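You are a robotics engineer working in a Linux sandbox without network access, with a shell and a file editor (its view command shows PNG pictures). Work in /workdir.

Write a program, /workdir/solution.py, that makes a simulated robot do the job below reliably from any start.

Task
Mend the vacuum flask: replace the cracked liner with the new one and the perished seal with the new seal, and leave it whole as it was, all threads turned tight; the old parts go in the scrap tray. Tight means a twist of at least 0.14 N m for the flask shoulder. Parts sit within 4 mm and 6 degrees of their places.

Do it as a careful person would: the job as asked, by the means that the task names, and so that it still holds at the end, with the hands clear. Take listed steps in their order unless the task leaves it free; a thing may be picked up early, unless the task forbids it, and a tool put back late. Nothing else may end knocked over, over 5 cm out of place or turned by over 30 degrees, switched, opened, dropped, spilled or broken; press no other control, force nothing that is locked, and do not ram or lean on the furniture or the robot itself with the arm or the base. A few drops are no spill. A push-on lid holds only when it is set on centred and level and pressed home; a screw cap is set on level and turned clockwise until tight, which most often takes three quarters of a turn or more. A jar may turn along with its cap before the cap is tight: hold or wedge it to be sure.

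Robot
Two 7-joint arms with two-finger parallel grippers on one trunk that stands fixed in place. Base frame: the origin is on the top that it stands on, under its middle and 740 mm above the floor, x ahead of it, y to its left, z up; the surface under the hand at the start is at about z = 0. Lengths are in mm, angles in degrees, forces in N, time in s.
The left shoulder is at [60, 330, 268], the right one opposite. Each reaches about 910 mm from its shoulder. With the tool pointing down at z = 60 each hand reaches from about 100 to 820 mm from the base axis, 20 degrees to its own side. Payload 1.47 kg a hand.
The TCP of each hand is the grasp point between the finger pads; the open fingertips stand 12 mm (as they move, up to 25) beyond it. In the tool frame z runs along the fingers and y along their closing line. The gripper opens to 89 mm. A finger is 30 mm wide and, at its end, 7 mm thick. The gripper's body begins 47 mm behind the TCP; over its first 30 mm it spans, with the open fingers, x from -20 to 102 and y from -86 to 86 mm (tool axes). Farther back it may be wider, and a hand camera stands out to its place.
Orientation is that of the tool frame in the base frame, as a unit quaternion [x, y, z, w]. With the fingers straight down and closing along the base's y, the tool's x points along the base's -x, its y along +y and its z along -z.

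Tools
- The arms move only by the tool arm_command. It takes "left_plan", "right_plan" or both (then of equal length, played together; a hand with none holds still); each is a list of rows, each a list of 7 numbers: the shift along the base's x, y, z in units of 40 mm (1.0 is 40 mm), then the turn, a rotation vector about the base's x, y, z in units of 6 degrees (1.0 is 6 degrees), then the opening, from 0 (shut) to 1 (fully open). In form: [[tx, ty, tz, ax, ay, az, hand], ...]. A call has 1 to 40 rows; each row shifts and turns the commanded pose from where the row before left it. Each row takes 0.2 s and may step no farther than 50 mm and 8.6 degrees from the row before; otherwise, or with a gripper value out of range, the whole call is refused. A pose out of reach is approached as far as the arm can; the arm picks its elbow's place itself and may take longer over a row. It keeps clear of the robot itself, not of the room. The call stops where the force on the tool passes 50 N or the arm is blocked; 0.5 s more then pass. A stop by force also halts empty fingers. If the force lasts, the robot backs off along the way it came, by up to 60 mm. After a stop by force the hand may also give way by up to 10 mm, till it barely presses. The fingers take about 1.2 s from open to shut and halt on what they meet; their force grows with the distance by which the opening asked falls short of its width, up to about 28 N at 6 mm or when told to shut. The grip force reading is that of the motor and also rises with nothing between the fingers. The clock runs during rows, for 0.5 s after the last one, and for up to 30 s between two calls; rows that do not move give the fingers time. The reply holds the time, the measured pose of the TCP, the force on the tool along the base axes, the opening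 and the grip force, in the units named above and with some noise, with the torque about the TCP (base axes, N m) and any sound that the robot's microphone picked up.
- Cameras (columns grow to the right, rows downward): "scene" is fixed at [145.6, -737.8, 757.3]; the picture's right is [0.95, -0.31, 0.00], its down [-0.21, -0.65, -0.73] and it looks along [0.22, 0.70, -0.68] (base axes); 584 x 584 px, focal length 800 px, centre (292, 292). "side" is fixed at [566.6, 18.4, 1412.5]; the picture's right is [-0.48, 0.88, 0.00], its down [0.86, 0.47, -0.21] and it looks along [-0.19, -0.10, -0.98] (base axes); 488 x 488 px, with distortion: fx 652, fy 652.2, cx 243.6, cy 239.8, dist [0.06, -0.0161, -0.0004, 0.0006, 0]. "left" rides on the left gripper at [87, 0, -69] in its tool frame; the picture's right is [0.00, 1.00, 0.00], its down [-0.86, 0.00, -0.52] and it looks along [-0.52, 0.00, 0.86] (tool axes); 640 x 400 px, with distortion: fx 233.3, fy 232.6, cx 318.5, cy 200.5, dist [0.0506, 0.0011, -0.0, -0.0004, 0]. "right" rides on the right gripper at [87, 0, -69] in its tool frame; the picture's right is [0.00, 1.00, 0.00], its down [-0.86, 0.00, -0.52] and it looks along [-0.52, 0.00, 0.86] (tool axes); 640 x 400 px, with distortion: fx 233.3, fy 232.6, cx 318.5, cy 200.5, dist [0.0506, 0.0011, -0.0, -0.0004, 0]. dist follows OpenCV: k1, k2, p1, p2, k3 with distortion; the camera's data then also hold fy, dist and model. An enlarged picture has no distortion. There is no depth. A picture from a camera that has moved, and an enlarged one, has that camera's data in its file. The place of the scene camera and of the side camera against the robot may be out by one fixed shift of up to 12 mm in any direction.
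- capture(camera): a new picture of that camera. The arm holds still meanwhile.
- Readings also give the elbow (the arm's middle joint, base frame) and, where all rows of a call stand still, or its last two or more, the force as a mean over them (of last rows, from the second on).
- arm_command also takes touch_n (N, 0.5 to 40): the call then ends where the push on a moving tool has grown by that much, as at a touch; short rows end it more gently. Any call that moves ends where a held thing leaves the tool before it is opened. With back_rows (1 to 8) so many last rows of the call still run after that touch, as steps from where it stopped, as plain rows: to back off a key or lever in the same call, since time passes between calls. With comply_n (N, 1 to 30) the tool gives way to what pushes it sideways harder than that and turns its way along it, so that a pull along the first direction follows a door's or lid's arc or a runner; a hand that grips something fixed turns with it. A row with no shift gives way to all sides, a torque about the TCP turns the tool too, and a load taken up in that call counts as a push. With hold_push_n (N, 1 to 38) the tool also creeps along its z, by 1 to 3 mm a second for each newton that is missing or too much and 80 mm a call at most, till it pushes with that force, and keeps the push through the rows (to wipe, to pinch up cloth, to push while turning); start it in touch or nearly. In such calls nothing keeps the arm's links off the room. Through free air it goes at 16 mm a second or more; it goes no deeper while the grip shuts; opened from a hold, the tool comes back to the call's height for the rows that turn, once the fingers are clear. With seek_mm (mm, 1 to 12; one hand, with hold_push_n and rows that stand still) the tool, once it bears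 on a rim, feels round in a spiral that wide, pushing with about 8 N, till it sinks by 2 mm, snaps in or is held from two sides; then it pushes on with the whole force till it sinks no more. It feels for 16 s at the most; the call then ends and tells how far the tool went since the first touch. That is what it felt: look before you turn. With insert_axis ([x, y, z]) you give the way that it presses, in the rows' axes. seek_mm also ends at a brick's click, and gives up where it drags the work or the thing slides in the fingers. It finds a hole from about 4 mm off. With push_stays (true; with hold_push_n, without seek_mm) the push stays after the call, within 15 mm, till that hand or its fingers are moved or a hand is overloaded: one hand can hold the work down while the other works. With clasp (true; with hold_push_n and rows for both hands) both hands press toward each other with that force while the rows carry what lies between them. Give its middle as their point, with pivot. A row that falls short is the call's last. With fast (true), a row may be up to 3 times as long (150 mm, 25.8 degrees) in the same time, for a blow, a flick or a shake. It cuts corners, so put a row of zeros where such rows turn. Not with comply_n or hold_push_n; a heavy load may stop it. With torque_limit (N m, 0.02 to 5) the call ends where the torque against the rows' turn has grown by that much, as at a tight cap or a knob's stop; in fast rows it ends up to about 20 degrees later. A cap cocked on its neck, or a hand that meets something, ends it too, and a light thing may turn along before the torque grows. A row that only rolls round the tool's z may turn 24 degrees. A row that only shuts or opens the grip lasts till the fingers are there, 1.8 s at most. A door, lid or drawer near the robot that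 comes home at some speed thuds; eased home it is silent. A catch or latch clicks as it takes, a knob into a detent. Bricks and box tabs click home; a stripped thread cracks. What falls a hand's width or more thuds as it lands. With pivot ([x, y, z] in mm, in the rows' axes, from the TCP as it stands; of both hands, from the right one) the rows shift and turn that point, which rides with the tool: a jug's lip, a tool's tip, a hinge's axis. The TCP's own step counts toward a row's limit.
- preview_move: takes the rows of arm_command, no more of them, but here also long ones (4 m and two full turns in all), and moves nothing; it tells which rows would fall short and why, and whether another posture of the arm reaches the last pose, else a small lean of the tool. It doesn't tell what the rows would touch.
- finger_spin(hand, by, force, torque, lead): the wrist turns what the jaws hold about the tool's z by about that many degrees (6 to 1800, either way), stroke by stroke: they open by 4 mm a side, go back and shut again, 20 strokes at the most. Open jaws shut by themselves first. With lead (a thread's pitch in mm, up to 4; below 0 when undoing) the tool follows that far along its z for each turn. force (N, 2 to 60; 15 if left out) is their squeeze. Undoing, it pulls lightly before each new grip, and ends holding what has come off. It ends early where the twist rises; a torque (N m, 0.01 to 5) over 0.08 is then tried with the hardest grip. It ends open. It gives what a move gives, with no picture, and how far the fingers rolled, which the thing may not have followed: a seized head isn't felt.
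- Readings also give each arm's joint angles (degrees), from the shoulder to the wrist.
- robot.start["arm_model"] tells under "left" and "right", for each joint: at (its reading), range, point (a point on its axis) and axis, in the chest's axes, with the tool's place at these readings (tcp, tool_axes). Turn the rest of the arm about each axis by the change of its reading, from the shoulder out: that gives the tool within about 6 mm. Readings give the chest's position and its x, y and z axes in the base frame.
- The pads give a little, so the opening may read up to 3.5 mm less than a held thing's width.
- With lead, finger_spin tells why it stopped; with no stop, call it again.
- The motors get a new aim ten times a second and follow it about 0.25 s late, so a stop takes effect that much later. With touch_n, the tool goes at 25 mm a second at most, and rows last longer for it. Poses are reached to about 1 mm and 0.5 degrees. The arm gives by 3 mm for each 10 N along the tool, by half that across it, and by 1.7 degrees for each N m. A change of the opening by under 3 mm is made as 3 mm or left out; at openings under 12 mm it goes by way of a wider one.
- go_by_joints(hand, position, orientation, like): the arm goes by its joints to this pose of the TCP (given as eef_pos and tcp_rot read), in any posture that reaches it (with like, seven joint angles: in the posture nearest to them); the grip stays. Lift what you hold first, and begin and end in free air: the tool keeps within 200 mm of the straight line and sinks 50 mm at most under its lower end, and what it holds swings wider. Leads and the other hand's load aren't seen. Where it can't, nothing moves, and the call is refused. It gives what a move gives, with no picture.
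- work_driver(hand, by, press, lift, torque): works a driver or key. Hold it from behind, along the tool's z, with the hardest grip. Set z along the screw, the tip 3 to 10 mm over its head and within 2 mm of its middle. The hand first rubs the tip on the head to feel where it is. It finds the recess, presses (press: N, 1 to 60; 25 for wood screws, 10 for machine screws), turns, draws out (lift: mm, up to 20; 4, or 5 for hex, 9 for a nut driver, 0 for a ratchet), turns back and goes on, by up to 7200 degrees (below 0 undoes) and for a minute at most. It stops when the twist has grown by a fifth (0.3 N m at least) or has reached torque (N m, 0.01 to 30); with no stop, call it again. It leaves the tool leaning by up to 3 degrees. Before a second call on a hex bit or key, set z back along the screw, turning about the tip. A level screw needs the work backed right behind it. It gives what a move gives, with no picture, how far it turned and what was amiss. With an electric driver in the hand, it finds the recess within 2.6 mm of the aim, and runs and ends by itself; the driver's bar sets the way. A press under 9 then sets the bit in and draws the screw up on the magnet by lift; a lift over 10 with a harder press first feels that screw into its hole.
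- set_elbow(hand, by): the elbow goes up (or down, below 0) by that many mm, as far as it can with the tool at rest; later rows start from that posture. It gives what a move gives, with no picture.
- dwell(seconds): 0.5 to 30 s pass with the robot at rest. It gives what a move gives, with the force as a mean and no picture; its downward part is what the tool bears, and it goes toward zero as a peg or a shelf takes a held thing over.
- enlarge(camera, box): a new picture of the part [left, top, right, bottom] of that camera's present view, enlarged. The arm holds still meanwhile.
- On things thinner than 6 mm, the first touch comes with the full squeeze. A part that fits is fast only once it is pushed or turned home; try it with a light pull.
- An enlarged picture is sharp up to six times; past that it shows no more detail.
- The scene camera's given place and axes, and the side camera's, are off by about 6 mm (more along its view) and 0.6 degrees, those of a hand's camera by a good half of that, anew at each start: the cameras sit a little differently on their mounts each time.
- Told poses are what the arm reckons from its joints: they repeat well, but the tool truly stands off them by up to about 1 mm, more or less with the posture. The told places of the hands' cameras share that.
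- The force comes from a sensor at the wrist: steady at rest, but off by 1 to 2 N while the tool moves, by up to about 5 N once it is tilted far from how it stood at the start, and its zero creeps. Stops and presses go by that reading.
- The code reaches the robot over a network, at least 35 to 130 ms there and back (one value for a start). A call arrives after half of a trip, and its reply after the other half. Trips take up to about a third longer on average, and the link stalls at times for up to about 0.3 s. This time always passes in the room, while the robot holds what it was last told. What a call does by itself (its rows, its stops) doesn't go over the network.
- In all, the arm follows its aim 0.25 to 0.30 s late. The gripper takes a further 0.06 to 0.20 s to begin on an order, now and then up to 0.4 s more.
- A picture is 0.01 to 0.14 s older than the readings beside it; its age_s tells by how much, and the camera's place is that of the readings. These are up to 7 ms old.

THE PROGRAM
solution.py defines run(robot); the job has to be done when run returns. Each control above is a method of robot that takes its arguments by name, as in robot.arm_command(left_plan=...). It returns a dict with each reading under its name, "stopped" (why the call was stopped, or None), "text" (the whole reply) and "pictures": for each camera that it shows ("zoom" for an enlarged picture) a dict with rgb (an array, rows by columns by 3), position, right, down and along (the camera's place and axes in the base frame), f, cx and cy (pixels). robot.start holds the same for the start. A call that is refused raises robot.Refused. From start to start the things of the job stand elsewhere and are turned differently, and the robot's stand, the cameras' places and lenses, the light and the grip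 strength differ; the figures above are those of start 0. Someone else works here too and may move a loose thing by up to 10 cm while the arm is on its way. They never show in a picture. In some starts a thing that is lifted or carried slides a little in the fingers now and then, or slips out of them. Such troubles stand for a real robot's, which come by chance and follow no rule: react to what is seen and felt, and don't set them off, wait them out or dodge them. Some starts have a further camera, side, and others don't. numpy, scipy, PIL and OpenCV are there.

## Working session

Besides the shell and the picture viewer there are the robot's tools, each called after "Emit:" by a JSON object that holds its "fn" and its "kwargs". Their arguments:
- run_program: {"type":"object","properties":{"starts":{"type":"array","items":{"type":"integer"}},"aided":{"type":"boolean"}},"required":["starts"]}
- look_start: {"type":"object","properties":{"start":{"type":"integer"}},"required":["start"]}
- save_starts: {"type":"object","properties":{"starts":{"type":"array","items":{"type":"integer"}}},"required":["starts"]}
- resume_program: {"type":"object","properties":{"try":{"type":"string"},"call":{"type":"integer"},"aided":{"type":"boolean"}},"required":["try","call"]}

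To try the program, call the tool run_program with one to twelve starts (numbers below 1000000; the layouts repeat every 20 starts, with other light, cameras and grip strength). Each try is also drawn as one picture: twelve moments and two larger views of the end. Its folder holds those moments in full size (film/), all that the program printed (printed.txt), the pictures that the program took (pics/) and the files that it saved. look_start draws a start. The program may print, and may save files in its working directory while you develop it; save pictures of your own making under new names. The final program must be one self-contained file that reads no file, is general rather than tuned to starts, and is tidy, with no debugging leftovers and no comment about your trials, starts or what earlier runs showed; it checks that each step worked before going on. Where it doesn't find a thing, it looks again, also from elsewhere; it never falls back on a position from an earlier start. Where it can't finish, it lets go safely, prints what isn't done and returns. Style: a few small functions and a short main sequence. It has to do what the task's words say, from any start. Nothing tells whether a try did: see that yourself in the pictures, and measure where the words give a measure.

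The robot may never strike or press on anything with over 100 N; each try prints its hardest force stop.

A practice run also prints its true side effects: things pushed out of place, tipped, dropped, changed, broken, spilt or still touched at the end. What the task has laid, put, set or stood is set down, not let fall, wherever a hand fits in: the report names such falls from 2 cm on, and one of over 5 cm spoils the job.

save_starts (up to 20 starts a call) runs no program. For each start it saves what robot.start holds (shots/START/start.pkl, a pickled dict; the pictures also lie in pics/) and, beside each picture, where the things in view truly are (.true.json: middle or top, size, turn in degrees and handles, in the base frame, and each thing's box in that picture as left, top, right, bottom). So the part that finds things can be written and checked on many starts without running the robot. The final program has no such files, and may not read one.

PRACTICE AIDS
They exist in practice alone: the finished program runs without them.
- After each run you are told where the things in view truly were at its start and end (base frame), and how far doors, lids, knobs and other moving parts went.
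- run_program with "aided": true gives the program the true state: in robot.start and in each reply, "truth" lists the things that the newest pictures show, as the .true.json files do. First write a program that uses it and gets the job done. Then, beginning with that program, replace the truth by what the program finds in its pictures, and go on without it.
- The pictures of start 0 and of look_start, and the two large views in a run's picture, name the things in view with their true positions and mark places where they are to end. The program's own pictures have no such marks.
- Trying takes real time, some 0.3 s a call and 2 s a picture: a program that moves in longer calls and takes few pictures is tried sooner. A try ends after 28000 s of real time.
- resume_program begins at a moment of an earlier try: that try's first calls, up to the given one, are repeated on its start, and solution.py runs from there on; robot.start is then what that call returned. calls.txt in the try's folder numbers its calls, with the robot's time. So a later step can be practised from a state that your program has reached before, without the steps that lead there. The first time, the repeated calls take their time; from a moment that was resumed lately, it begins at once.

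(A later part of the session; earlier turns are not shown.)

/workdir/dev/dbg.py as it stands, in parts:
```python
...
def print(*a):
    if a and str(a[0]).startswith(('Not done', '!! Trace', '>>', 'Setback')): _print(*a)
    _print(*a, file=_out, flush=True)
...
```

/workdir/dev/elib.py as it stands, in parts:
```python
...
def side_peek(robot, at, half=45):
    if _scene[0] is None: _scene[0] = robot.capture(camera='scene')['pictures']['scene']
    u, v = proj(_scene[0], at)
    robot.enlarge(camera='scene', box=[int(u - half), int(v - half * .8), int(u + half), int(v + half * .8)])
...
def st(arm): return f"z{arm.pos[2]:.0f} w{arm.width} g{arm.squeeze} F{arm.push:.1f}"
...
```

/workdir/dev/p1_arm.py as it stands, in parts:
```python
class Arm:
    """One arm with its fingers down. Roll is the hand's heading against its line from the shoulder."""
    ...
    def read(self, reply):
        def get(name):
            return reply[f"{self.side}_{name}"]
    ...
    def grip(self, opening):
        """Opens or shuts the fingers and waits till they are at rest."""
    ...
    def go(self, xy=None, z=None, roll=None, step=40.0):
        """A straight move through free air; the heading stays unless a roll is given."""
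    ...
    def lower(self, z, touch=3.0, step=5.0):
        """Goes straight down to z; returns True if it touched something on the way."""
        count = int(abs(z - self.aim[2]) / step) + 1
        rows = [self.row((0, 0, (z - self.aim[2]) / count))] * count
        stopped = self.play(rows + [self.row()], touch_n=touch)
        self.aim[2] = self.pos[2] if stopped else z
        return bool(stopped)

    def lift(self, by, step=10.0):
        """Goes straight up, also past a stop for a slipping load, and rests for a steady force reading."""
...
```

```bash
cd /workdir && sed -n 278,338p dev/p3_job.py; cat dev/dbg.py dev/elib.py dev/e26.py dev/x.sh dev/b.sh dev/f.sh dev/l.sh
```

```text
        self.straddle(part, part.foot + part.hang + (3 if lean else 0))
        self.grasp(part)

    def make_room(self, part):
        """Moves parked parts away from one to which the hand could not get down."""
        for other in self.standing():
            if other.width and other.foot == 0 and not other.soft and 15 < distance(other.xy, part.xy) < 140:
                self.bumps.clear()
                self.take(other)
                self.set_aside()

    def get_at(self, part):
        """Locates a part, and brings a low one out of a tight place; if need be, with the hand leaning away."""
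        arm = self.arm
        if self.bumps_at(part.xy):
            self.make_room(part)
        self.locate(part)
        arm.opening = part.width + 22
        cramped = part.top < 80 and (distance(part.xy, arm.base) < 230 or self.stance(part.xy, part.hang).gap < 5)
        if cramped or part.top < 80 and at(self.room(part.hang - 15, but=[part]), part.xy) < 55:
            self.pick(part, 24 if cramped else 0)
            self.free_hand()
            self.locate(part)

    def take(self, part):
        self.get_at(part)
        self.pick(part)

    def set_down(self, xy, foot, rim, roll=None):
        """Lowers the held part at xy, slowly from the height rim on, till it rests with its underside at foot."""
        arm, part = self.arm, self.held
        z = foot + part.hang
        self.travel(xy, rim + part.hang + 25, self.stance(xy, z, toward=arm.heading).roll if roll is None else roll)
        self.check_hold()
        touched = arm.lower(z + 8, 2.5)
        if touched and arm.pos[2] > z + 30 and not part.soft:
            arm.feel_in()
            touched = arm.lower(z + 8, 2.5)
        if not (touched or arm.lower(z - 8, 1.5 if part.soft else 2.5, step=2)) or arm.pos[2] > z + 30:
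            raise Setback(f"the {part.name} did not go into its place")
        self.check_hold()

    def let_go(self, foot):
        arm, part = self.arm, self.held
        part.xy, part.foot, part.slipped, self.held = arm.aim[:2].copy(), foot, False, None
        arm.grip(part.width + 16)
        arm.go(z=max(part.top + 45, arm.aim[2]), step=20)

    def set_aside(self):
        spot = self.parking_spot(self.parts[0].xy)
        try:
            self.set_down(spot, 0, 0)
        except Setback:
            self.bad_spots.append(spot)
            raise
        self.let_go(0)
        self.handing_over = False

    def straighten(self):
        """Takes a leaning hand up clear of everything and points its fingers down again."""
        self.arm.go(z=max(self.arm.aim[2], CLEAR_Z), step=25)


import pickle as _pk, time as _time
_run = run
_out = open('log.txt', 'w'); _print = print
def print(*a):
    if a and str(a[0]).startswith(('Not done', '!! Trace', '>>', 'Setback')): _print(*a)
    _print(*a, file=_out, flush=True)
import sys as _sys
def _where():
    f = _sys._getframe(2); names = []; part = ''
    while f:
        if f.f_code.co_name in ('locate', 'confirm', 'straddle', 'look_round', 'find_the_parts', 'scrap', 'fetch'): names.append(f.f_code.co_name)
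        if not part and 'part' in f.f_locals and hasattr(f.f_locals['part'], 'name'): part = f.f_locals['part'].name
        f = f.f_back
    return (names[0] if names else '') + ':' + part
_peak = peak; _last = [None]; _spy = [None]
def peak(score, grid):
    r = _peak(score, grid); _last[0] = r
    who = _sys._getframe(1).f_code.co_name
    if who in ('sight', 'straddle', 'search', 'parking_spot'): print('   PEAK', who, r[0], round(float(r[1]), 2))
    return r
def _true(part):
    t = _spy[0].T.get(part.name)
    if t is None: return None
    return np.array(t['centre'][:2]) - (25.3 * unit(t['yaw']) if part.name == 'flask body' else 0)
if 'Bench' in globals():
    _locate = Bench.locate; _ft = find_tray
    def locate_(self, part):
        _locate(self, part); t = _true(part)
        print('   LOCATED', part.name, np.round(part.xy, 2).tolist(), 'err', None if t is None else part.xy - t, 'cam', np.round(self.arm.camera.error, 2).tolist())
    Bench.locate = locate_
    _sight = Camera.sight
    def sight_(self, part):
        r = _sight(self, part)
        if r: print('   SIGHT', part.name, np.round(self.place(r), 2).tolist(), np.round(r.cant, 2).tolist() if part.soft else '')
        return r
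    Camera.sight = sight_
    def find_tray(p, near=None):
        r = _ft(p, near); print('   TRAY', r, round(float(_last[0][1]), 2), _spy[0].tray); return r
class _Spy:
    def __init__(s, robot):
        s._r = robot; s.start = dict(robot.start); s.start.setdefault('arm_model', {'left': {'point': [[60., 330., 0]]}, 'right': {'point': [[60., -330., 0]]}}); s.Refused = robot.Refused; s.T = {}; s.tray = None; s.now = set(); s.tag = ''; s.log = []; s.n = 0; s.t0 = _time.time()
        s._truth(robot.start); s.last = robot.start; _spy[0] = s
        s.start['pictures'] = dict(s.start.get('pictures') or {})
        for h in ('left', 'right'):
            if h not in s.start['pictures'] and h + '_tcp_rot' in s.start:
                R = Rotation.from_quat(s.start[h + '_tcp_rot'])
                s.start['pictures'][h] = dict(position=s.start[h + '_eef_pos'] + R.apply([87, 0, -69]), down=R.apply([-.8554, 0, -.5179]), along=R.apply([-.5179, 0, .8554]), f=233.3, cx=318.5, cy=200.5, right=R.apply([0, 1, 0]), rgb=np.ones((400, 640, 3)) * globals().get('WOODS', {}).get(h, WOOD))
    def _truth(s, r):
        ts = [t for t in r.get('truth') or [] if 'centre' in t]
        for t in r.get('truth') or []:
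            if t['name'] == 'scrap tray' and 'top' in t:
                if s.tray != t['top']: print('      T tray', t['top'], t['yaw'])
                s.tray = t['top']
        s.now = {t['name'] for t in ts}
        for t in ts:
            o = s.T.get(t['name'])
            if o is None or max(abs(a - b) for a, b in zip(o['centre'], t['centre'])) > 1.5 or abs(o['tilt'] - t['tilt']) > 1 or abs(wrap(o['yaw'] - t['yaw'])) > 2:
                print('      T', t['name'], t['centre'], 'yaw', t['yaw'], 'tilt', t['tilt'], t['foot_top_z'])
            s.T[t['name']] = t
    def __getattr__(s, name):
        f = getattr(s._r, name)
        def g(**k):
            try:
                r = f(**k)
            except s.Refused as e:
                print('REFUSED', name, e); raise
            s.n += 1
            h = k.get('hand') or k.get('camera') or ('left' if 'left_plan' in k else 'right')
            if h not in ('left', 'right'): h = 'right'
            opts = {a: b for a, b in k.items() if not a.endswith('_plan') and a not in ('hand', 'camera', 'orientation', 'like', 'position')}
            rows = k.get(h + '_plan')
            if r.get('pictures'):
                p = list(r['pictures'].values())[0]
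                s.tag = _where()
                s.log.append(dict(n=s.n, tag=s.tag, kind=name, side=h, pos=s.last[h + '_eef_pos'], rot=s.last[h + '_tcp_rot'], width=s.last[h + '_width'],
                                  pic={a: b for a, b in p.items() if a != 'rgb'}, truth=r.get('truth')))
                print(f"{s.n:4d} {h[0]} {name} {s.tag}")
                s._truth(r)
            elif h + '_eef_pos' in r:
                s.last = r
                x = Rotation.from_quat(r[h + '_tcp_rot']).apply([1, 0, 0])
                print(f"{s.n:4d} {r['clock']:6.1f} {h[0]} {len(rows) if rows else name} {opts or ''} p={r[h + '_eef_pos']} h={np.degrees(np.arctan2(x[1], x[0])):.0f} F={r.get(h + '_mean force', r[h + '_force'])} M={r[h + '_moment']} w={r[h + '_width']} g={r[h + '_grip_force']} j={[round(v) for v in r[h + '_joint angles']]}" + (' STOP ' + r['stopped'][:110] if r['stopped'] else ''))
            extra = [l for l in r['text'].split('\n') if l.strip() and not l.startswith(('left_', 'right_', 'chest', 'clock', 'left joints', 'right joints', 'stopped in', 'head pan'))]
            if extra and not r.get('pictures'): print('      NOTE', extra)
            return r
        return g
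def run(robot):
    np.set_printoptions(precision=1, suppress=True, linewidth=160)
    spy = _Spy(robot)
    try:
        _run(spy)
    except BaseException:
        import traceback; print('!! Trace', traceback.format_exc()[-500:])
    finally:
        _pk.dump(spy.log, open('log.pkl', 'wb'))
        print('FINAL', {n: (t['centre'], t['yaw'], t['tilt']) for n, t in spy.T.items()})
        print('REAL', round(_time.time() - spy.t0))


def proj(p, X):
    r = np.array(X, float) - p['position']; d = r @ p['along']
    return p['cx'] + p['f'] * (r @ p['right']) / d, p['cy'] + p['f'] * (r @ p['down']) / d
_scene = [None]
def side_peek(robot, at, half=45):
    if _scene[0] is None: _scene[0] = robot.capture(camera='scene')['pictures']['scene']
    u, v = proj(_scene[0], at)
    robot.enlarge(camera='scene', box=[int(u - half), int(v - half * .8), int(u + half), int(v + half * .8)])
def zoom_under(robot, arm, depth, half=56):
    """enlarged picture of the tool axis at this depth under the TCP"""
    d = np.array([-87, 0, 69 + depth]); v = 200.5 + 232.6 * (d @ [-.8554, 0, -.5179]) / (d @ [-.5179, 0, .8554])
    return arm.camera.balanced(robot.enlarge(camera=arm.side, box=[319 - half, int(v - half * .8), 319 + half, int(v + half * .8)])['pictures']['zoom'])
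def tr(robot, arm, name):
    robot.enlarge(camera=arm.side, box=[246, 215, 390, 340]); t = robot.T.get(name)
    return f"{t['centre']} t{t['tilt']}"
def st(arm): return f"z{arm.pos[2]:.0f} w{arm.width} g{arm.squeeze} F{arm.push:.1f}"
def job_from_truth(robot, side):
    job = Job(robot); job.arm = getattr(job, side); arm = job.arm; arm.opening = arm.width
    for c in ('scene', side): robot.capture(camera=c)
    for p in job.parts:
        t = robot.T.get(p.name)
        if t: p.xy = _true(p); p.foot = t['foot_top_z'][0]
    if 'cork stopper' in robot.T: job.shoulder.foot = robot.T['cork stopper']['foot_top_z'][1] - 113
    if robot.tray: job.tray = np.array(robot.tray[:2], float)
    return job


def run(robot):
    troubles = (Setback, robot.Refused)
    job = job_from_truth(robot, 'right'); job.arm.camera.wide()
    axis = job.body.xy
    for p in (job.body, job.old_liner, job.old_seal, job.shoulder): p.xy, p.foot = axis, p.seat
    job.cover.foot, job.new_seal.foot, job.new_liner.foot = 0, 0, 4
    job.carton.foot = 0
    job.undone, job.fallen = 760.0, job.shoulder
    steps = [job.unscrew_the_shoulder, job.scrap_the_seal]
    for step in steps:
        print('STEP', step.__name__)
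        if attempt(job, step, troubles):
            print('Not done', step.__name__); break
    attempt(job, job.free_hand, troubles)
#!/bin/bash
cd /workdir; cat dev/p0_head.py dev/p2_see.py dev/p1_arm.py dev/p3_job.py dev/elib.py $1 dev/dbg.py > solution.py
#!/bin/bash
cd /workdir; cat dev/p0_head.py dev/p2_see.py dev/p1_arm.py dev/p3_job.py dev/dbg.py > solution.py
#!/bin/bash
# tidy build: no dbg, no development prints
cd /workdir; { cat dev/p0_head.py dev/p2_see.py; printf '\n\n'; cat dev/p1_arm.py dev/p3_job.py; } | grep -v "^ *print('" > solution.py
python3 -m pyflakes solution.py 2>/dev/null; python3 -c "import ast;ast.parse(open('/workdir/solution.py').read())"; grep -n "print" solution.py; wc -l solution.py
#!/bin/bash
# l.sh RUN PATTERN before after : compact log lines round the first match
grep -m1 -B$3 -A$4 "$2" runs/$1/log.txt | grep -v "PEAK\|SIGHT\|NOTE" | sed -E "s/ M=\[[^]]*\]//; s/\{'touch_n': ([0-9.]*)\}/t\1/; s/stopped in row [0-9]+ \([a-z]+ hand\): //; s/; the commanded.*//; s/F=\[[^,]*, [^,]*, ([^]]*)\]/F\1/; s/^ +//; s/, /,/g; s/^([0-9]+) +[0-9.]+ /\1 /" | cut -c1-${W:-135}
```

```bash
cd /workdir && ls runs/093_start173 runs/093_start173/film runs/093_start173/pics | head -60; sed -n 1,60p runs/093_start173/log.txt | cut -c1-260; sed -n 20,45p runs/093_start173/calls.txt | cut -c1-200
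```

```text
runs/093_start173:
calls.txt
film
film.png
log.pkl
log.txt
pics
printed.txt
solution.py

runs/093_start173/film:
00_0s.png
01_23s.png
02_37s.png
03_57s.png
04_69s.png
05_89s.png
06_107s.png
07_132s.png
08_151s.png
09_180s.png
10_202s.png
11_233s.png

runs/093_start173/pics:
000_left.json
000_left.png
000_right.json
000_right.png
000_scene.json
000_scene.png
000_side.json
000_side.png
005_right.json
005_right.png
008_right.json
008_right.png
010_right.json
010_right.png
013_right.json
013_right.png
018_zoom.json
018_zoom.png
024_zoom.json
024_zoom.png
047_zoom.json
047_zoom.png
056_zoom.json
056_zoom.png
058_right.json
058_right.png
061_right.json
061_right.png
063_zoom.json
063_zoom.png
065_right.json
065_right.png
068_right.json
068_right.png
070_zoom.json
STEP find_the_parts
   1    3.5 l go_by_joints  p=[420.3, 330.1, 740.0] h=0 F=[-0.2, 0.6, -0.2] M=[-0.07, -0.04, -0.07] w=88.7 g=0.1 j=[-2, -13, 1, 52, 1, 101, 0]
   2    7.1 r go_by_joints  p=[339.8, -200.0, 430.1] h=25 F=[0.1, 0.3, 0.0] M=[-0.04, 0.01, 0.01] w=88.7 g=0.0 j=[24, -29, 1, 110, 0, 98, 0]
   3   10.3 r 13  p=[371.3, -286.7, 429.8] h=-70 F=[-0.1, 0.3, 0.0] M=[-0.05, -0.02, 0.0] w=88.7 g=0.0 j=[0, -28, 5, 110, 2, 98, 75]
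   4 r capture look_round:liner carton
   5   15.7 r 23  p=[329.4, -174.0, 429.9] h=110 F=[0.2, 0.2, 0.1] M=[-0.02, 0.02, 0.01] w=88.7 g=0.1 j=[45, -29, -10, 110, -5, 99, -74]
   6 r capture look_round:liner carton
   7   18.0 r 8  p=[278.1, 99.9, 429.7] h=150 F=[-0.1, 0.1, 0.3] M=[-0.01, -0.02, 0.01] w=88.7 g=0.1 j=[58, 5, 6, 78, 0, 98, -86]
   8 r capture look_round:liner carton
   9   23.3 r 23  p=[381.8, 40.2, 429.9] h=-30 F=[-0.1, 0.3, -0.1] M=[-0.05, -0.02, 0.01] w=88.7 g=0.0 j=[52, 7, -4, 75, 0, 98, 79]
  10 r capture look_round:liner carton
   TRAY (array([385., 305.]), 5) 0.71 None
   PEAK search [268. -32.] 1.69
   PEAK search [ 516. -140.] 1.52
   PEAK search [332.  82.] 1.47
STEP take_the_cover_off
  11   26.5 r 8  p=[339.2, -200.8, 429.4] h=25 F=[-0.1, 0.0, 0.0] M=[-0.01, 0.0, 0.0] w=88.7 g=0.0 j=[56, -32, -20, 110, -11, 100, 12]
  12   27.9 r go_by_joints  p=[340.2, -200.1, 430.1] h=25 F=[0.3, 0.2, 0.0] M=[-0.02, 0.05, 0.0] w=88.7 g=0.0 j=[25, -29, 0, 110, 0, 98, 0]
  13   31.6 r 15  p=[333.3, -86.8, 383.5] h=140 F=[-0.1, -0.1, 0.0] M=[0.02, -0.02, 0.01] w=88.7 g=0.0 j=[50, -21, -6, 112, -2, 89, -96]
  14 r enlarge locate:flask cover
   PEAK sight [267.4 -30.2] 0.78
   SIGHT flask cover [268.49, -29.32] 
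  15   37.0 r 23  p=[202.8, 25.4, 383.5] h=-40 F=[-0.1, 0.2, 0.2] M=[-0.03, -0.01, 0.0] w=88.7 g=0.0 j=[26, -22, 32, 109, 11, 90, 97]
  16   38.0 r go_by_joints  p=[202.7, 25.8, 384.5] h=-40 F=[0.1, 0.1, 0.0] M=[-0.02, 0.01, 0.0] w=88.7 g=0.0 j=[39, -19, 23, 109, 8, 89, 101]
  17   39.1 r go_by_joints  p=[202.6, 25.8, 384.2] h=-40 F=[0.2, 0.0, 0.1] M=[0.0, 0.03, 0.0] w=88.7 g=0.1 j=[49, -18, 15, 109, 5, 89, 104]
  18   40.3 r go_by_joints  p=[203.2, 25.8, 384.2] h=-40 F=[-0.2, 0.0, 0.1] M=[-0.01, -0.03, 0.01] w=88.7 g=0.0 j=[68, -17, 0, 109, 0, 88, 108]
  19 r enlarge locate:flask cover
   PEAK sight [268.5 -33.5] 0.72
   SIGHT flask cover [267.65, -32.99] 
   LOCATED flask cover [268.06, -31.15] err None cam [0.85, -1.68, 0.0, -0.0]
   GAP flask cover 155 0.0 -93 364
  20   43.7 r 13  p=[267.1, -30.7, 299.9] h=60 F=[-0.1, 0.0, 0.0] M=[-0.01, -0.01, 0.0] w=80.8 g=0.1 j=[80, -24, -21, 127, -8, 76, 3]
  21   44.8 r 2  p=[267.9, -30.7, 273.3] h=60 F=[0.0, 0.1, 0.1] M=[-0.02, 0.0, 0.01] w=80.8 g=0.1 j=[81, -24, -22, 131, -9, 72, 4]
  22   48.0 r 13 {'touch_n': 3.0} p=[268.0, -31.0, 218.1] h=60 F=[-0.1, 0.2, -0.2] M=[-0.02, -0.02, 0.01] w=80.8 g=0.0 j=[80, -21, -23, 138, -9, 62, 3]
  23   49.8 r 3  p=[268.1, -31.2, 218.0] h=60 F=[-0.09, 0.09, -0.11] M=[-0.03, -0.02, 0.01] w=57.6 g=27.3 j=[80, -21, -23, 138, -9, 62, 3]
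  24   51.8 r 7  p=[267.9, -30.6, 233.6] h=60 F=[-0.05, -0.1, -0.25] M=[0.0, 0.02, 0.0] w=57.6 g=27.3 j=[80, -22, -22, 136, -9, 65, 3]
   PEAK parking_spot [ 360. -220.] 120.86
  25   53.5 r 5  p=[268.1, -31.6, 312.5] h=60 F=[0.3, 0.0, -0.3] M=[-0.01, 0.03, 0.01] w=57.6 g=27.9 j=[81, -24, -21, 125, -9, 78, 3]
  26   56.6 r 12  p=[360.2, -219.3, 312.8] h=60 F=[-0.1, 0.0, -0.3] M=[0.0, -0.01, 0.0] w=57.6 g=27.4 j=[69, -41, -35, 130, -22, 85, -17]
  27   57.8 r go_by_joints  p=[360.1, -220.1, 312.7] h=60 F=[-0.1, 0.0, -0.2] M=[-0.01, -0.02, 0.01] w=57.6 g=27.4 j=[51, -35, -23, 132, -13, 81, -26]
  28   58.8 r go_by_joints  p=[360.1, -219.9, 312.5] h=60 F=[-0.3, 0.3, -0.3] M=[-0.05, -0.04, 0.0] w=57.6 g=27.4 j=[42, -33, -16, 132, -9, 80, -31]
  29   59.6 r go_by_joints  p=[360.1, -220.0, 312.7] h=60 F=[-0.2, 0.2, -0.3] M=[-0.04, -0.03, 0.0] w=57.6 g=27.5 j=[42, -33, -16, 132, -9, 80, -31]
  30   62.2 r 10  p=[359.7, -220.6, 71.8] h=60 F=[-0.1, -0.1, -0.4] M=[0.01, -0.01, 0.01] w=57.6 g=27.0 j=[41, -12, -22, 159, -9, 33, -34]
  31   63.8 r 5 {'touch_n': 2.5} p=[359.8, -220.7, 54.8] h=60 F=[0.1, -0.1, -0.2] M=[0.01, 0.01, 0.0] w=57.6 g=27.0 j=[41, -9, -23, 160, -7, 29, -35]
  32   65.3 r 10 {'touch_n': 2.5} p=[359.7, -219.9, 50.3] h=60 F=[-0.1, 0.0, 0.8] M=[-0.02, 0.01, 0.0] w=57.6 g=27.2 j=[42, -8, -23, 160, -7, 28, -35] STOP stopped in row 5 (right hand): the force on the tool changed by as much as was asked; the commanded pose
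  33   67.0 r 3  p=[359.7, -219.9, 50.1] h=60 F=[-0.13, 0.16, 0.03] M=[-0.04, -0.01, 0.01] w=74.9 g=0.0 j=[42, -8, -23, 160, -6, 28, -35]
  34   68.6 r 5  p=[359.7, -220.2, 117.3] h=60 F=[-0.2, 0.2, -0.3] M=[-0.03, -0.03, 0.0] w=74.9 g=0.1 j=[39, -20, -20, 156, -10, 43, -32]
  35   71.0 r 9  p=[359.5, -220.0, 300.4] h=60 F=[-0.2, 0.1, -0.1] M=[-0.03, -0.02, 0.0] w=74.9 g=0.0 j=[40, -33, -15, 134, -8, 78, -31]
      NOTE ['heard: thud']
  36   72.5 r 4  p=[318.7, -294.5, 300.1] h=60 F=[0.0, 0.0, -0.2] M=[-0.02, 0.0, 0.0] w=74.9 g=0.0 j=[34, -47, -18, 141, -13, 84, -37]
  37 r enlarge confirm:flask cover
   PEAK sight [ 304.8 -275.2] 0.0
Setback: the flask cover is not where it was put.
  38   73.4 r 1  p=[318.9, -294.3, 300.3] h=60 F=[-0.01, -0.01, -0.16] M=[0.0, 0.01, -0.01] w=74.9 g=0.1 j=[34, -47, -18, 141, -13, 84, -37]
  39   75.0 r 3  p=[318.9, -294.2, 300.2] h=60 F=[-0.01, -0.02, -0.17] M=[-0.01, 0.0, 0.0] w=88.7 g=0.0 j=[34, -47, -18, 141, -13, 84, -37]
  40   76.0 r 2  p=[318.9, -294.2, 300.2] h=60 F=[0.0, 0.0, -0.2] M=[0.0, -0.01, 0.0] w=88.7 g=0.1 j=[34, -47, -18, 141, -13, 84, -37]
  41   77.8 r 6  p=[340.1, -199.8, 429.8] h=25 F=[0.1, 0.0, -0.1] M=[-0.02, 0.02, 0.0] w=88.7 g=0.1 j=[29, -29, -3, 110, -1, 98, 2]
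  42   78.8 r go_by_joints  p=[340.1, -199.6, 429.7] h=25 F=[0.0, 0.0, 0.1] M=[-0.01, 0.01, 0.01] w=88.7 g=0.0 j=[25, -29, 0, 110, 0, 98, 0]
  43   81.4 r 10  p=[375.9, -303.6, 300.0] h=100 F=[-0.1, 0.0, -0.3] M=[-0.01, -0.01, -0.01] w=88.7 g=0.0 j=[37, -36, -25, 134, -14, 80, -80]
  44 r enlarge locate:flask cover
20 43.7 s arm_command
21 44.8 s arm_command
22 48.0 s arm_command
23 49.8 s arm_command
24 51.8 s arm_command
25 53.5 s arm_command
26 56.6 s arm_command
27 57.8 s go_by_joints
28 58.8 s go_by_joints
29 59.6 s go_by_joints
30 62.2 s arm_command
31 63.8 s arm_command
32 65.3 s arm_command
33 67.0 s arm_command
34 68.6 s arm_command
35 71.0 s arm_command
36 72.5 s arm_command
37 72.5 s enlarge
38 73.4 s arm_command
39 75.0 s arm_command
40 76.0 s arm_command
41 77.8 s arm_command
42 78.8 s go_by_joints
43 81.4 s arm_command
44 81.5 s enlarge
45 83.3 s arm_command
```

```bash
cd /workdir && cat > dev/e30.py <<'EOF'


def run(robot):
    arm = Arm(robot, 'right'); arm.opening = 0
    def peek():
        side_peek(robot, arm.pos + [0, 0, -10], 55)
        print('>>', st(arm), robot.T.get('flask cover'))
    peek()
    arm.grip(75); peek()
    for dz in (15, 15, 15, 20, 20):
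        arm.go(z=arm.aim[2] + dz, step=20); peek()
EOF
dev/x.sh dev/e30.py
```

```text
(no output)
```

Emit:
{"fn": "resume_program", "kwargs": {"try": "093_start173", "call": 32, "aided": true}}

```text
start 173: the program ran to its end; ended at 73 s after 14 calls; force stops 0; side effects: flask cup is still touched; picture: runs/094_start173/film.png
truly, at the start (base frame, mm): flask body middle [260.0, -56.0, 68.0], turned -109.0 degrees; new liner middle [516.0, -140.0, 96.0], turned -79.0 degrees; new seal middle [334.0, 80.0, 6.0], turned -58.0 degrees; flask cover middle [268.0, -32.0, 207.0], turned -109.0 degrees; flask shoulder middle [268.0, -32.0, 166.0], turned -109.0 degrees; scrap tray top [383.0, 300.0, 4.0], turned 90.0 degrees; liner carton middle [516.0, -140.0, 25.0], turned -79.0 degrees
truly, at the end (base frame, mm): flask body middle [260.0, -56.0, 68.0], turned -109.0 degrees; new liner middle [516.0, -140.0, 96.0], turned -79.0 degrees; new seal middle [334.0, 80.0, 6.0], turned -58.0 degrees; pouring ring middle [268.0, -32.0, 211.0], turned -109.0 degrees; cork stopper middle [268.0, -32.0, 207.0], turned -109.0 degrees; flask cover middle [367.0, -225.0, 126.0], turned -109.0 degrees; flask shoulder middle [268.0, -32.0, 166.0], turned -109.0 degrees; scrap tray top [383.0, 300.0, 4.0], turned 90.0 degrees; liner carton middle [516.0, -140.0, 25.0], turned -79.0 degrees; spares carton middle [683.0, -430.0, 60.0], turned -86.0 degrees
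>> z50 w57.6 g27.6 F0.8 {'name': 'flask cover', 'centre': [359.0, -221.0, 36.0], 'size': [59.0, 59.0, 72.0], 'yaw': -109.0, 'tilt': 0, 'foot_top_z': [0.0, 72.0]}
>> z50 w74.9 g0.0 F0.0 {'name': 'flask cover', 'centre': [367.0, -225.0, 41.0], 'size': [59.0, 59.0, 72.0], 'yaw': -109.0, 'tilt': 0, 'foot_top_z': [4.0, 77.0]}
>> z66 w74.9 g0.0 F-0.1 {'name': 'flask cover', 'centre': [367.0, -225.0, 56.0], 'size': [59.0, 59.0, 72.0], 'yaw': -109.0, 'tilt': 1, 'foot_top_z': [20.0, 92.0]}
>> z81 w74.9 g0.0 F-0.3 {'name': 'flask cover', 'centre': [367.0, -225.0, 71.0], 'size': [59.0, 59.0, 72.0], 'yaw': -109.0, 'tilt': 1, 'foot_top_z': [34.0, 107.0]}
>> z95 w74.9 g0.1 F-0.3 {'name': 'flask cover', 'centre': [367.0, -225.0, 85.0], 'size': [59.0, 59.0, 72.0], 'yaw': -109.0, 'tilt': 1, 'foot_top_z': [49.0, 122.0]}
>> z115 w74.9 g0.0 F-0.2 {'name': 'flask cover', 'centre': [367.0, -225.0, 105.0], 'size': [59.0, 59.0, 72.0], 'yaw': -109.0, 'tilt': 1, 'foot_top_z': [68.0, 141.0]}
>> z136 w74.9 g0.0 F-0.4 {'name': 'flask cover', 'centre': [367.0, -225.0, 126.0], 'size': [59.0, 59.0, 72.0], 'yaw': -109.0, 'tilt': 1, 'foot_top_z': [89.0, 162.0]}
```

```bash
cd /workdir && ls runs/094_start173/pics | tail -20; cat dev/mont.py; python dev/mont.py /tmp/m.png 4 380 $(ls runs/094_start173/pics/*zoom.png | tail -7)
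```

```text
043_scene.json
043_scene.png
044_zoom.json
044_zoom.png
046_zoom.json
046_zoom.png
048_zoom.json
048_zoom.png
050_zoom.json
050_zoom.png
053_zoom.json
053_zoom.png
055_zoom.json
055_zoom.png
057_zoom.json
057_zoom.png
import sys,glob
from PIL import Image, ImageDraw
# usage: mont.py out cols height files...
out=sys.argv[1]; cols=int(sys.argv[2]); H=int(sys.argv[3]); fs=sys.argv[4:]
ims=[]
for f in fs:
    m=Image.open(f).convert('RGB'); m=m.resize((int(m.width*H/m.height),H),Image.LANCZOS)
    ImageDraw.Draw(m).text((3,3),'/'.join(f.split('/')[-3:]).replace('/pics',''),fill=(255,255,0)); ims.append(m)
rows=[ims[i:i+cols] for i in range(0,len(ims),cols)]
W=max(sum(m.width for m in r) for r in rows)
M=Image.new('RGB',(W,H*len(rows)))
for j,r in enumerate(rows):
    x=0
    for m in r: M.paste(m,(x,j*H)); x+=m.width
M.save(out)
```

View /tmp/m.png

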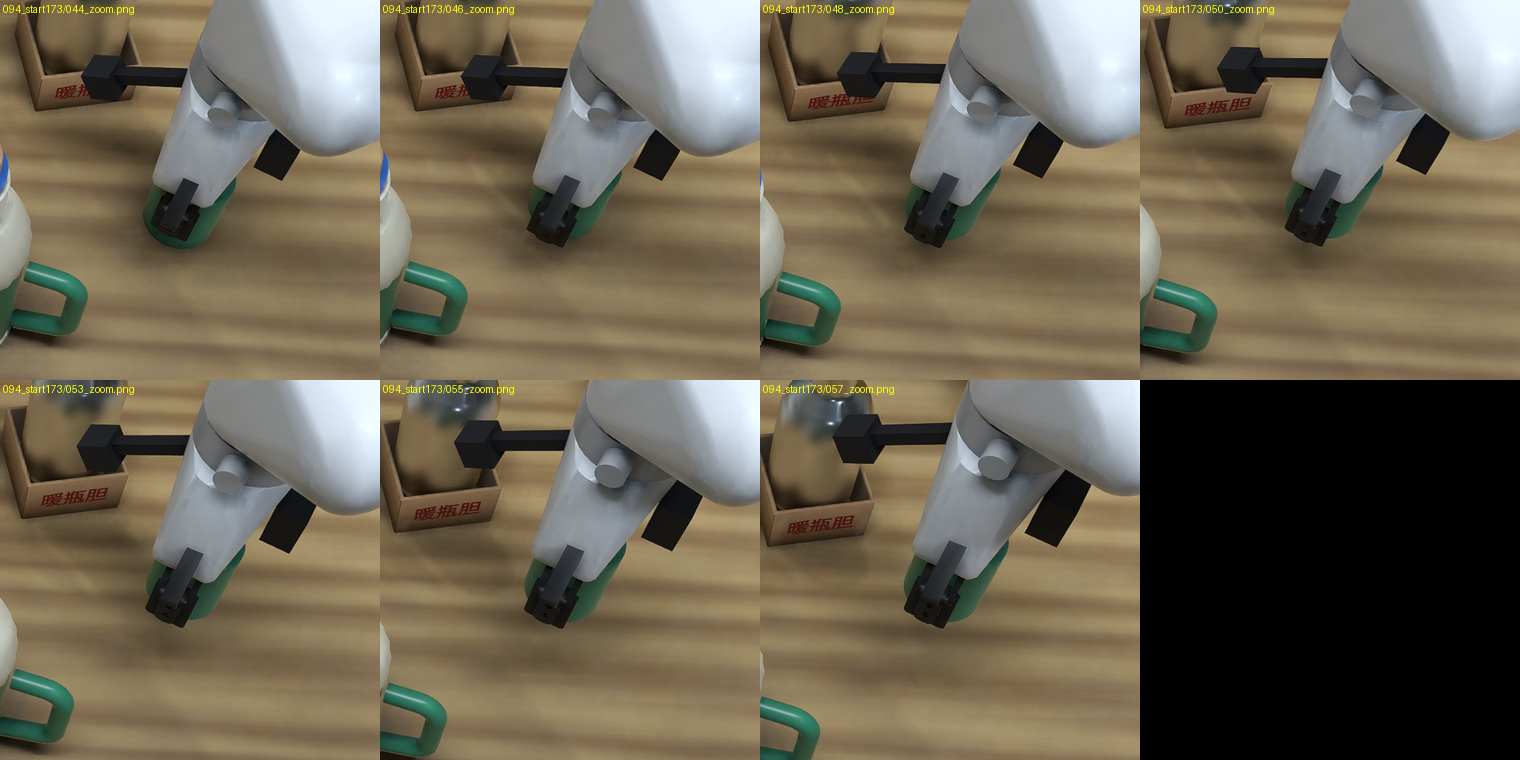

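```bash
cd /workdir; cat dev/slides.py; for d in runs/0{58,66,67,69,70,71,72,82,83,84,88,93}_*; do f=$d/printed.txt; [ -f $d/log.txt ] && f=$d/log.txt; n=$(grep -c "left the\|leaves the\|is not in the hand\|held up on its way" $f); if [ $n -gt 0 ]; then echo "$d: $(grep -h "Setback\|Not done" $f | uniq -c | sed -E 's/ +/ /g; s/Setback: //; s/; the commanded.*//' | cut -c1-150 | tr '\n' '|' | cut -c1-420)"; fi; done
```

```text
import re,sys,glob,numpy as np
exp={58:('cover',[47,218]),51:('shoulder',[75,204]),36:('liner',[179,183,189]),21:('seal',[25,29,220])}
for d in sys.argv[1:]:
    out=[]; n=0; held=False
    for l in open(d+'/log.txt'):
        m=re.match(r'\s*(\d+) +(\S+) \w (\S+) (.*?)p=\[.*?, .*?, (.*?)\] .* w=(\S+) g=(\S+)',l)
        if not m: continue
        z,w,g=float(m[5]),float(m[6]),float(m[7]); k=min(exp,key=lambda k:abs(k-w))
        if 'touch_n' in m[4] and 'as much as' in l and g>15 and abs(k-w)<4:
            e=min((z-t for t in exp[k][1]),key=abs); n+=1
            if e>2.6: out.append(f'{exp[k][0]}+{e:.0f}@{m[1]}')
        if 'left the tool' in l and w<5: out.append(f'LOST@{m[1]}z{z:.0f}')
    if out: print(d[5:],n,' '.join(out[:9]))
runs/058_start20:  1 Not done: fit the seal, screw the shoulder on, put the cover on. Reason: the right arm does not reach [ 168. -246.].|
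runs/058_start22:  1 Not done: fit the seal, screw the shoulder on, put the cover on. Reason: the right hand was held up on its way (stopped in row 10 (right hand): the|
runs/058_start23: 
runs/058_start25: 
runs/058_start27:  1 Not done: scrap the seal, scrap the liner, fit the liner, fit the seal, screw the shoulder on, put the cover on. Reason: the left hand was held up |
runs/058_start33: 
runs/058_start34: 
runs/058_start38: 
runs/058_start39:  1 Not done: put the cover on. Reason: the flask cover did not go into its place.|
runs/066_start41: 
runs/066_start42: 
runs/066_start44: 
runs/066_start47: 
runs/066_start48: 
runs/066_start49: 
runs/067_start54: 
runs/067_start56: 
runs/067_start57: 
runs/067_start66:  1 Not done: screw the shoulder on, put the cover on. Reason: the flask shoulder was not found.|
runs/069_start68: 
runs/069_start69:  1 the new seal has left its seat.| 7 the fingers met something at the new seal.| 1 Not done: screw the shoulder on, put the cover on. Reason: the fingers met something at the new seal.|
runs/069_start76: 
runs/069_start77: 
runs/069_start79: 
runs/071_start102:  1 the new seal has been moved.| 1 the fingers met something at the new seal.|
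runs/071_start111:  1 the right hand was held up on its way (stopped in row 8 (right hand): the held thing left the tool| 1 the new seal has been moved.|
runs/071_start56: 
runs/071_start66:  1 the right hand was held up on its way (stopped in row 7 (right hand): the held thing left the tool| 7 the flask cover was not found.| 1 Not done take_the_cover_off|
runs/071_start69:  1 the flask cover is not in the hand.| 1 the new seal has been moved.| 7 the fingers met something at the new seal.|
runs/071_start74: 
runs/071_start79:  1 the fingers met something at the new seal.|
runs/072_start113:  1 the new seal is not in the hand.|
runs/072_start123:  1 the right hand was held up on its way (stopped in row 5 (right hand): the held thing left the tool|
runs/082_start124: 
runs/082_start126: 
runs/082_start128:  1 the new seal has been moved.|
runs/082_start129: 
runs/082_start131: 
runs/082_start132:  1 the new seal does not sit level.| 1 the right hand was held up on its way (stopped in row 6 (right hand): the held thing left the tool|
runs/082_start134:  2 the new seal does not sit level.| 1 the flask cover has been moved.|
runs/083_start136:  1 the new seal does not sit level.|
runs/083_start137: 
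runs/083_start139:  1 the flask cover has been moved.|
runs/083_start140: 
runs/083_start141: 
runs/083_start142:  1 the new seal is not in the hand.|
runs/083_start144: 
runs/084_start151:  1 the right hand was held up on its way (stopped in row 8 (right hand): the held thing left the tool|
runs/084_start154:  1 the right hand was held up on its way (stopped in row 6 (right hand): the held thing left the tool| 7 the fingers met something at the flask shoulder.| 1 Not done: unscrew the shoulder, scrap the seal, scrap the liner, fit the liner, fit the seal, screw the shoulder on, put the cover on. Reason: the |
runs/088_start169:  1 the new seal does not sit level.| 1 the right hand was held up on its way (stopped in row 6 (right hand): the held thing left the tool|
runs/088_start171:  1 the right hand was held up on its way (stopped in row 6 (right hand): the held thing left the tool|
runs/093_start176: 
runs/093_start178:  1 the new seal does not sit level.|
runs/093_start179: 
runs/093_start180:  1 the right hand was held up on its way (stopped in row 14 (right hand): the held thing left the tool| 4 the right arm does not reach [ 141. -378.].| 1 the right arm does not reach [ 141. -379.].| 2 the right arm does not reach [ 141. -378.].| 1 Not done: fit the seal, screw the shoulder on, put the cover on. Reason: the right arm does not reach [ 141. -378.].|
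runs/093_start181:  1 the new seal is not in the hand.| 1 the fingers met something at the new seal.| 1 the right hand was held up on its way (stopped in row 4 (right hand): the held thing left the tool| 7 the flask cover was not found.| 1 Not done: put the cover on. Reason: the flask cover was not found.|
runs/093_start182: 
runs/093_start185: 
```

```bash
cd /workdir && python - <<'EOF'
import re,glob,os
exp={58:'cover',51:'shoulder',36:'liner',21:'seal'}
tot=0
for d in sorted(glob.glob('runs/0[5-9]*_start*')):
    if not os.path.exists(d+'/log.txt') or d[5:8]<'053': continue
    L=open(d+'/log.txt').read().split('\n'); lastw=None; step=''; out=[]
    for l in L:
        if l.startswith('STEP'): step=l[5:]
        m=re.match(r'\s*(\d+) +(\S+) \w (\S+) (.*?)p=\[(.*?), (.*?), (.*?)\] .* w=(\S+) g=(\S+)',l)
        if not m: continue
        z,w,g=float(m[7]),float(m[8]),float(m[9])
        if lastw and g>3 and w<8 or lastw and 'left the tool' in l and abs(w-lastw)>6:
            out.append(f"{exp[min(exp,key=lambda k:abs(k-lastw))]}@{step[:14]} z{z:.0f}"); lastw=None; continue
        lastw = w if g>15 and w>15 else None
    if out: print(d[5:], out[:4], 'FAIL' if any('Not done' in l for l in L) else '')
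EOF
```

```text
053_start18 ['seal@fit_the_seal z300'] FAIL
058_start22 ['shoulder@fit_the_seal z232', 'seal@fit_the_seal z61'] FAIL
058_start39 ['cover@put_the_cover_ z296'] FAIL
061_start6 ['shoulder@trial 0 z222'] FAIL
066_start41 ['liner@fit_the_liner z307', 'cover@put_the_cover_ z279'] 
066_start44 ['liner@fit_the_seal z300'] 
066_start47 ['shoulder@unscrew_the_sh z303'] 
067_start66 ['shoulder@unscrew_the_sh z303'] FAIL
068_start15 ['seal@ z300'] 
071_start111 ['seal@trial 1.3 z300'] 
071_start66 ['cover@take_the_cover z145'] FAIL
071_start79 ['liner@trial 1.3 z216'] 
079_start18 ['shoulder@screw_the_shou z196'] 
079_start2 ['seal@fit_the_seal z300'] 
079_start7 ['seal@fit_the_seal z301'] FAIL
080_start10 ['liner@scrap_the_line z327'] FAIL
081_start12 ['shoulder@ z98'] 
082_start132 ['cover@put_the_cover_ z188'] 
083_start136 ['shoulder@fit_the_seal z232'] 
083_start139 ['shoulder@scrap_the_seal z223'] 
087_start14 ['shoulder@scrap_the_seal z233', 'seal@scrap_the_seal z231'] FAIL
087_start9 ['liner@screw_the_shou z232'] 
093_start180 ['seal@fit_the_seal z301'] FAIL
093_start181 ['cover@put_the_cover_ z317'] FAIL
```

```bash
cd /workdir && cat > dev/e30.py <<'EOF'


def run(robot):
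    arm = Arm(robot, 'right'); arm.opening = 0
    def peek(tag):
        robot.enlarge(camera='right', box=arm.camera.finger_box)
        t = robot.T.get('flask cover')
        print('>>', tag, st(arm), arm.pos[:2], t['centre'], t['tilt'], t['yaw'])
    peek('start')
    arm.grip(75); peek('open 75')
    arm.grip(88); peek('open 88')
    arm.go(z=arm.aim[2] + 15, step=20); peek('up')
    print('>>', arm.lower(35, 3, step=3)); peek('pressed')
    arm.go(z=arm.aim[2] + 25, step=20); peek('up')
    arm.go(z=arm.aim[2] - 10, step=20); arm.grip(0); peek('shut')
    arm.lower(40, 2.5, step=2); arm.grip(75); peek('open 75')
    arm.go(z=117, step=20); peek('up')
EOF
dev/x.sh dev/e30.py
```

```text
(no output)
```

Emit:
{"fn": "resume_program", "kwargs": {"try": "093_start173", "call": 32, "aided": true}}

```text
start 173: the program ran to its end; ended at 82 s after 19 calls; force stops 0; side effects: none; picture: runs/095_start173/film.png
truly, at the start (base frame, mm): flask body middle [260.0, -56.0, 68.0], turned -109.0 degrees; new liner middle [516.0, -140.0, 96.0], turned -79.0 degrees; new seal middle [334.0, 80.0, 6.0], turned -58.0 degrees; flask cover middle [268.0, -32.0, 207.0], turned -109.0 degrees; flask shoulder middle [268.0, -32.0, 166.0], turned -109.0 degrees; scrap tray top [383.0, 300.0, 4.0], turned 90.0 degrees; liner carton middle [516.0, -140.0, 25.0], turned -79.0 degrees
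truly, at the end (base frame, mm): flask body middle [260.0, -56.0, 68.0], turned -109.0 degrees; new liner middle [516.0, -140.0, 96.0], turned -79.0 degrees; new seal middle [334.0, 80.0, 6.0], turned -58.0 degrees; pouring ring middle [268.0, -32.0, 211.0], turned -109.0 degrees; cork stopper middle [268.0, -32.0, 207.0], turned -109.0 degrees; flask cover middle [280.0, -174.0, 30.0], turned -120.0 degrees; flask shoulder middle [268.0, -32.0, 166.0], turned -109.0 degrees; scrap tray top [383.0, 300.0, 4.0], turned 90.0 degrees; liner carton middle [516.0, -140.0, 25.0], turned -79.0 degrees; spares carton middle [683.0, -430.0, 60.0], turned -86.0 degrees
>> start z50 w57.6 g27.6 F0.8 [ 359.8 -219.9] [359.0, -221.0, 36.0] 0 -109.0
>> open 75 z50 w74.9 g0.1 F-0.0 [ 359.8 -219.9] [367.0, -225.0, 41.0] 0 -109.0
>> open 88 z50 w87.7 g0.1 F-0.1 [ 359.7 -219.9] [372.0, -229.0, 45.0] 0 -109.0
>> up z66 w87.7 g0.1 F-0.3 [ 360.2 -219.9] [373.0, -229.0, 61.0] 1 -109.0
>> False
>> pressed z35 w87.7 g0.1 F-0.3 [ 359.9 -220. ] [372.0, -228.0, 36.0] 0 -109.0
>> up z60 w87.7 g0.0 F-0.2 [ 359.9 -219.6] [372.0, -228.0, 36.0] 0 -109.0
>> shut z50 w57.6 g27.3 F0.2 [ 360.  -220.9] [360.0, -221.0, 36.0] 0 -109.0
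>> open 75 z50 w74.9 g0.0 F-0.3 [ 360.  -219.8] [352.0, -216.0, 41.0] 0 -109.0
>> up z117 w74.9 g0.0 F-0.1 [ 360.  -220.1] [284.0, -176.0, 35.0] 82 -119.0
```

```bash
cd /workdir && cat > dev/e30.py <<'EOF'


def run(robot):
    arm = Arm(robot, 'right'); arm.opening = 0
    def peek():
        robot.enlarge(camera='right', box=arm.camera.finger_box)
        t = robot.T.get('flask cover')
        return f"{np.round(np.array(t['centre']) - [*arm.pos[:2], 36]).tolist()} y{t['yaw']}"
    for dip, turn in [(12, 0), (8, 0), (12, 0), (15, 0), (12, 2), (12, 2), (12, 3), (12, 4), (12, 4), (12, 4), (12, 4), (12, 3), (12, 5), (12, 5), (12, 5)]:
        arm.grip(75); a = peek()
        arm.go(z=arm.aim[2] - dip, step=5); b = peek()
        arm.go(z=62, step=10); c = peek()
        print('>>', round(arm.heading), dip, a, b, c)
        if robot.T['flask cover']['centre'][2] > 38: arm.go(z=32, step=5)
        arm.go(z=47, roll=arm.roll + turn); arm.grip(0); arm.lift(15); arm.lower(40, 2.5, step=2)
EOF
dev/x.sh dev/e30.py
```

```text
(no output)
```

Emit:
{"fn": "resume_program", "kwargs": {"try": "093_start173", "call": 32, "aided": true}}

```text
start 173: the program ran to its end; ended at 244 s after 150 calls; force stops 0; side effects: flask cup is still touched; picture: runs/096_start173/film.png
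truly, at the start (base frame, mm): flask body middle [260.0, -56.0, 68.0], turned -109.0 degrees; new liner middle [516.0, -140.0, 96.0], turned -79.0 degrees; new seal middle [334.0, 80.0, 6.0], turned -58.0 degrees; flask cover middle [268.0, -32.0, 207.0], turned -109.0 degrees; flask shoulder middle [268.0, -32.0, 166.0], turned -109.0 degrees; scrap tray top [383.0, 300.0, 4.0], turned 90.0 degrees; liner carton middle [516.0, -140.0, 25.0], turned -79.0 degrees
truly, at the end (base frame, mm): flask body middle [260.0, -56.0, 68.0], turned -109.0 degrees; new liner middle [516.0, -140.0, 96.0], turned -79.0 degrees; new seal middle [334.0, 80.0, 6.0], turned -58.0 degrees; pouring ring middle [268.0, -32.0, 211.0], turned -109.0 degrees; cork stopper middle [268.0, -32.0, 207.0], turned -109.0 degrees; flask cover middle [359.0, -219.0, 36.0], turned -109.0 degrees; flask shoulder middle [268.0, -32.0, 166.0], turned -109.0 degrees; scrap tray top [383.0, 300.0, 4.0], turned 90.0 degrees; liner carton middle [516.0, -140.0, 25.0], turned -79.0 degrees; spares carton middle [683.0, -430.0, 60.0], turned -86.0 degrees
>> 60 12 [7.0, -5.0, 5.0] y-109.0 [6.0, -5.0, 0.0] y-109.0 [6.0, -5.0, 0.0] y-109.0
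>> 60 8 [-1.0, -1.0, 0.0] y-109.0 [-1.0, -1.0, 0.0] y-109.0 [-1.0, -1.0, 0.0] y-109.0
>> 60 12 [0.0, -1.0, 0.0] y-109.0 [1.0, -1.0, 0.0] y-109.0 [0.0, -1.0, 0.0] y-109.0
>> 60 15 [-0.0, -2.0, 0.0] y-109.0 [0.0, -1.0, 0.0] y-109.0 [0.0, -1.0, 0.0] y-109.0
>> 60 12 [0.0, -1.0, 0.0] y-109.0 [0.0, -1.0, 0.0] y-109.0 [-0.0, -1.0, 0.0] y-109.0
>> 62 12 [-1.0, -1.0, 0.0] y-109.0 [-1.0, -1.0, 0.0] y-109.0 [-1.0, -1.0, 0.0] y-109.0
>> 64 12 [0.0, -1.0, 0.0] y-108.0 [0.0, -1.0, 0.0] y-108.0 [0.0, -1.0, 0.0] y-108.0
>> 67 12 [-0.0, -2.0, 0.0] y-108.0 [1.0, -1.0, 0.0] y-108.0 [-0.0, -1.0, 0.0] y-108.0
>> 71 12 [0.0, -1.0, 0.0] y-108.0 [0.0, -1.0, 0.0] y-108.0 [1.0, -1.0, 0.0] y-108.0
>> 75 12 [0.0, -0.0, 0.0] y-108.0 [0.0, 0.0, 0.0] y-108.0 [0.0, -0.0, 0.0] y-108.0
>> 79 12 [0.0, 0.0, 0.0] y-108.0 [-0.0, 0.0, 0.0] y-108.0 [0.0, 0.0, 0.0] y-108.0
>> 83 12 [0.0, -1.0, 0.0] y-108.0 [1.0, -1.0, 0.0] y-108.0 [0.0, 0.0, 0.0] y-108.0
>> 86 12 [0.0, 0.0, 0.0] y-108.0 [0.0, 0.0, 0.0] y-108.0 [-0.0, -0.0, 0.0] y-108.0
>> 91 12 [0.0, -0.0, 0.0] y-108.0 [1.0, -0.0, 0.0] y-108.0 [-0.0, 0.0, 0.0] y-108.0
>> 96 12 [-1.0, 1.0, 0.0] y-108.0 [-1.0, 1.0, 0.0] y-108.0 [-1.0, 0.0, 0.0] y-108.0
```

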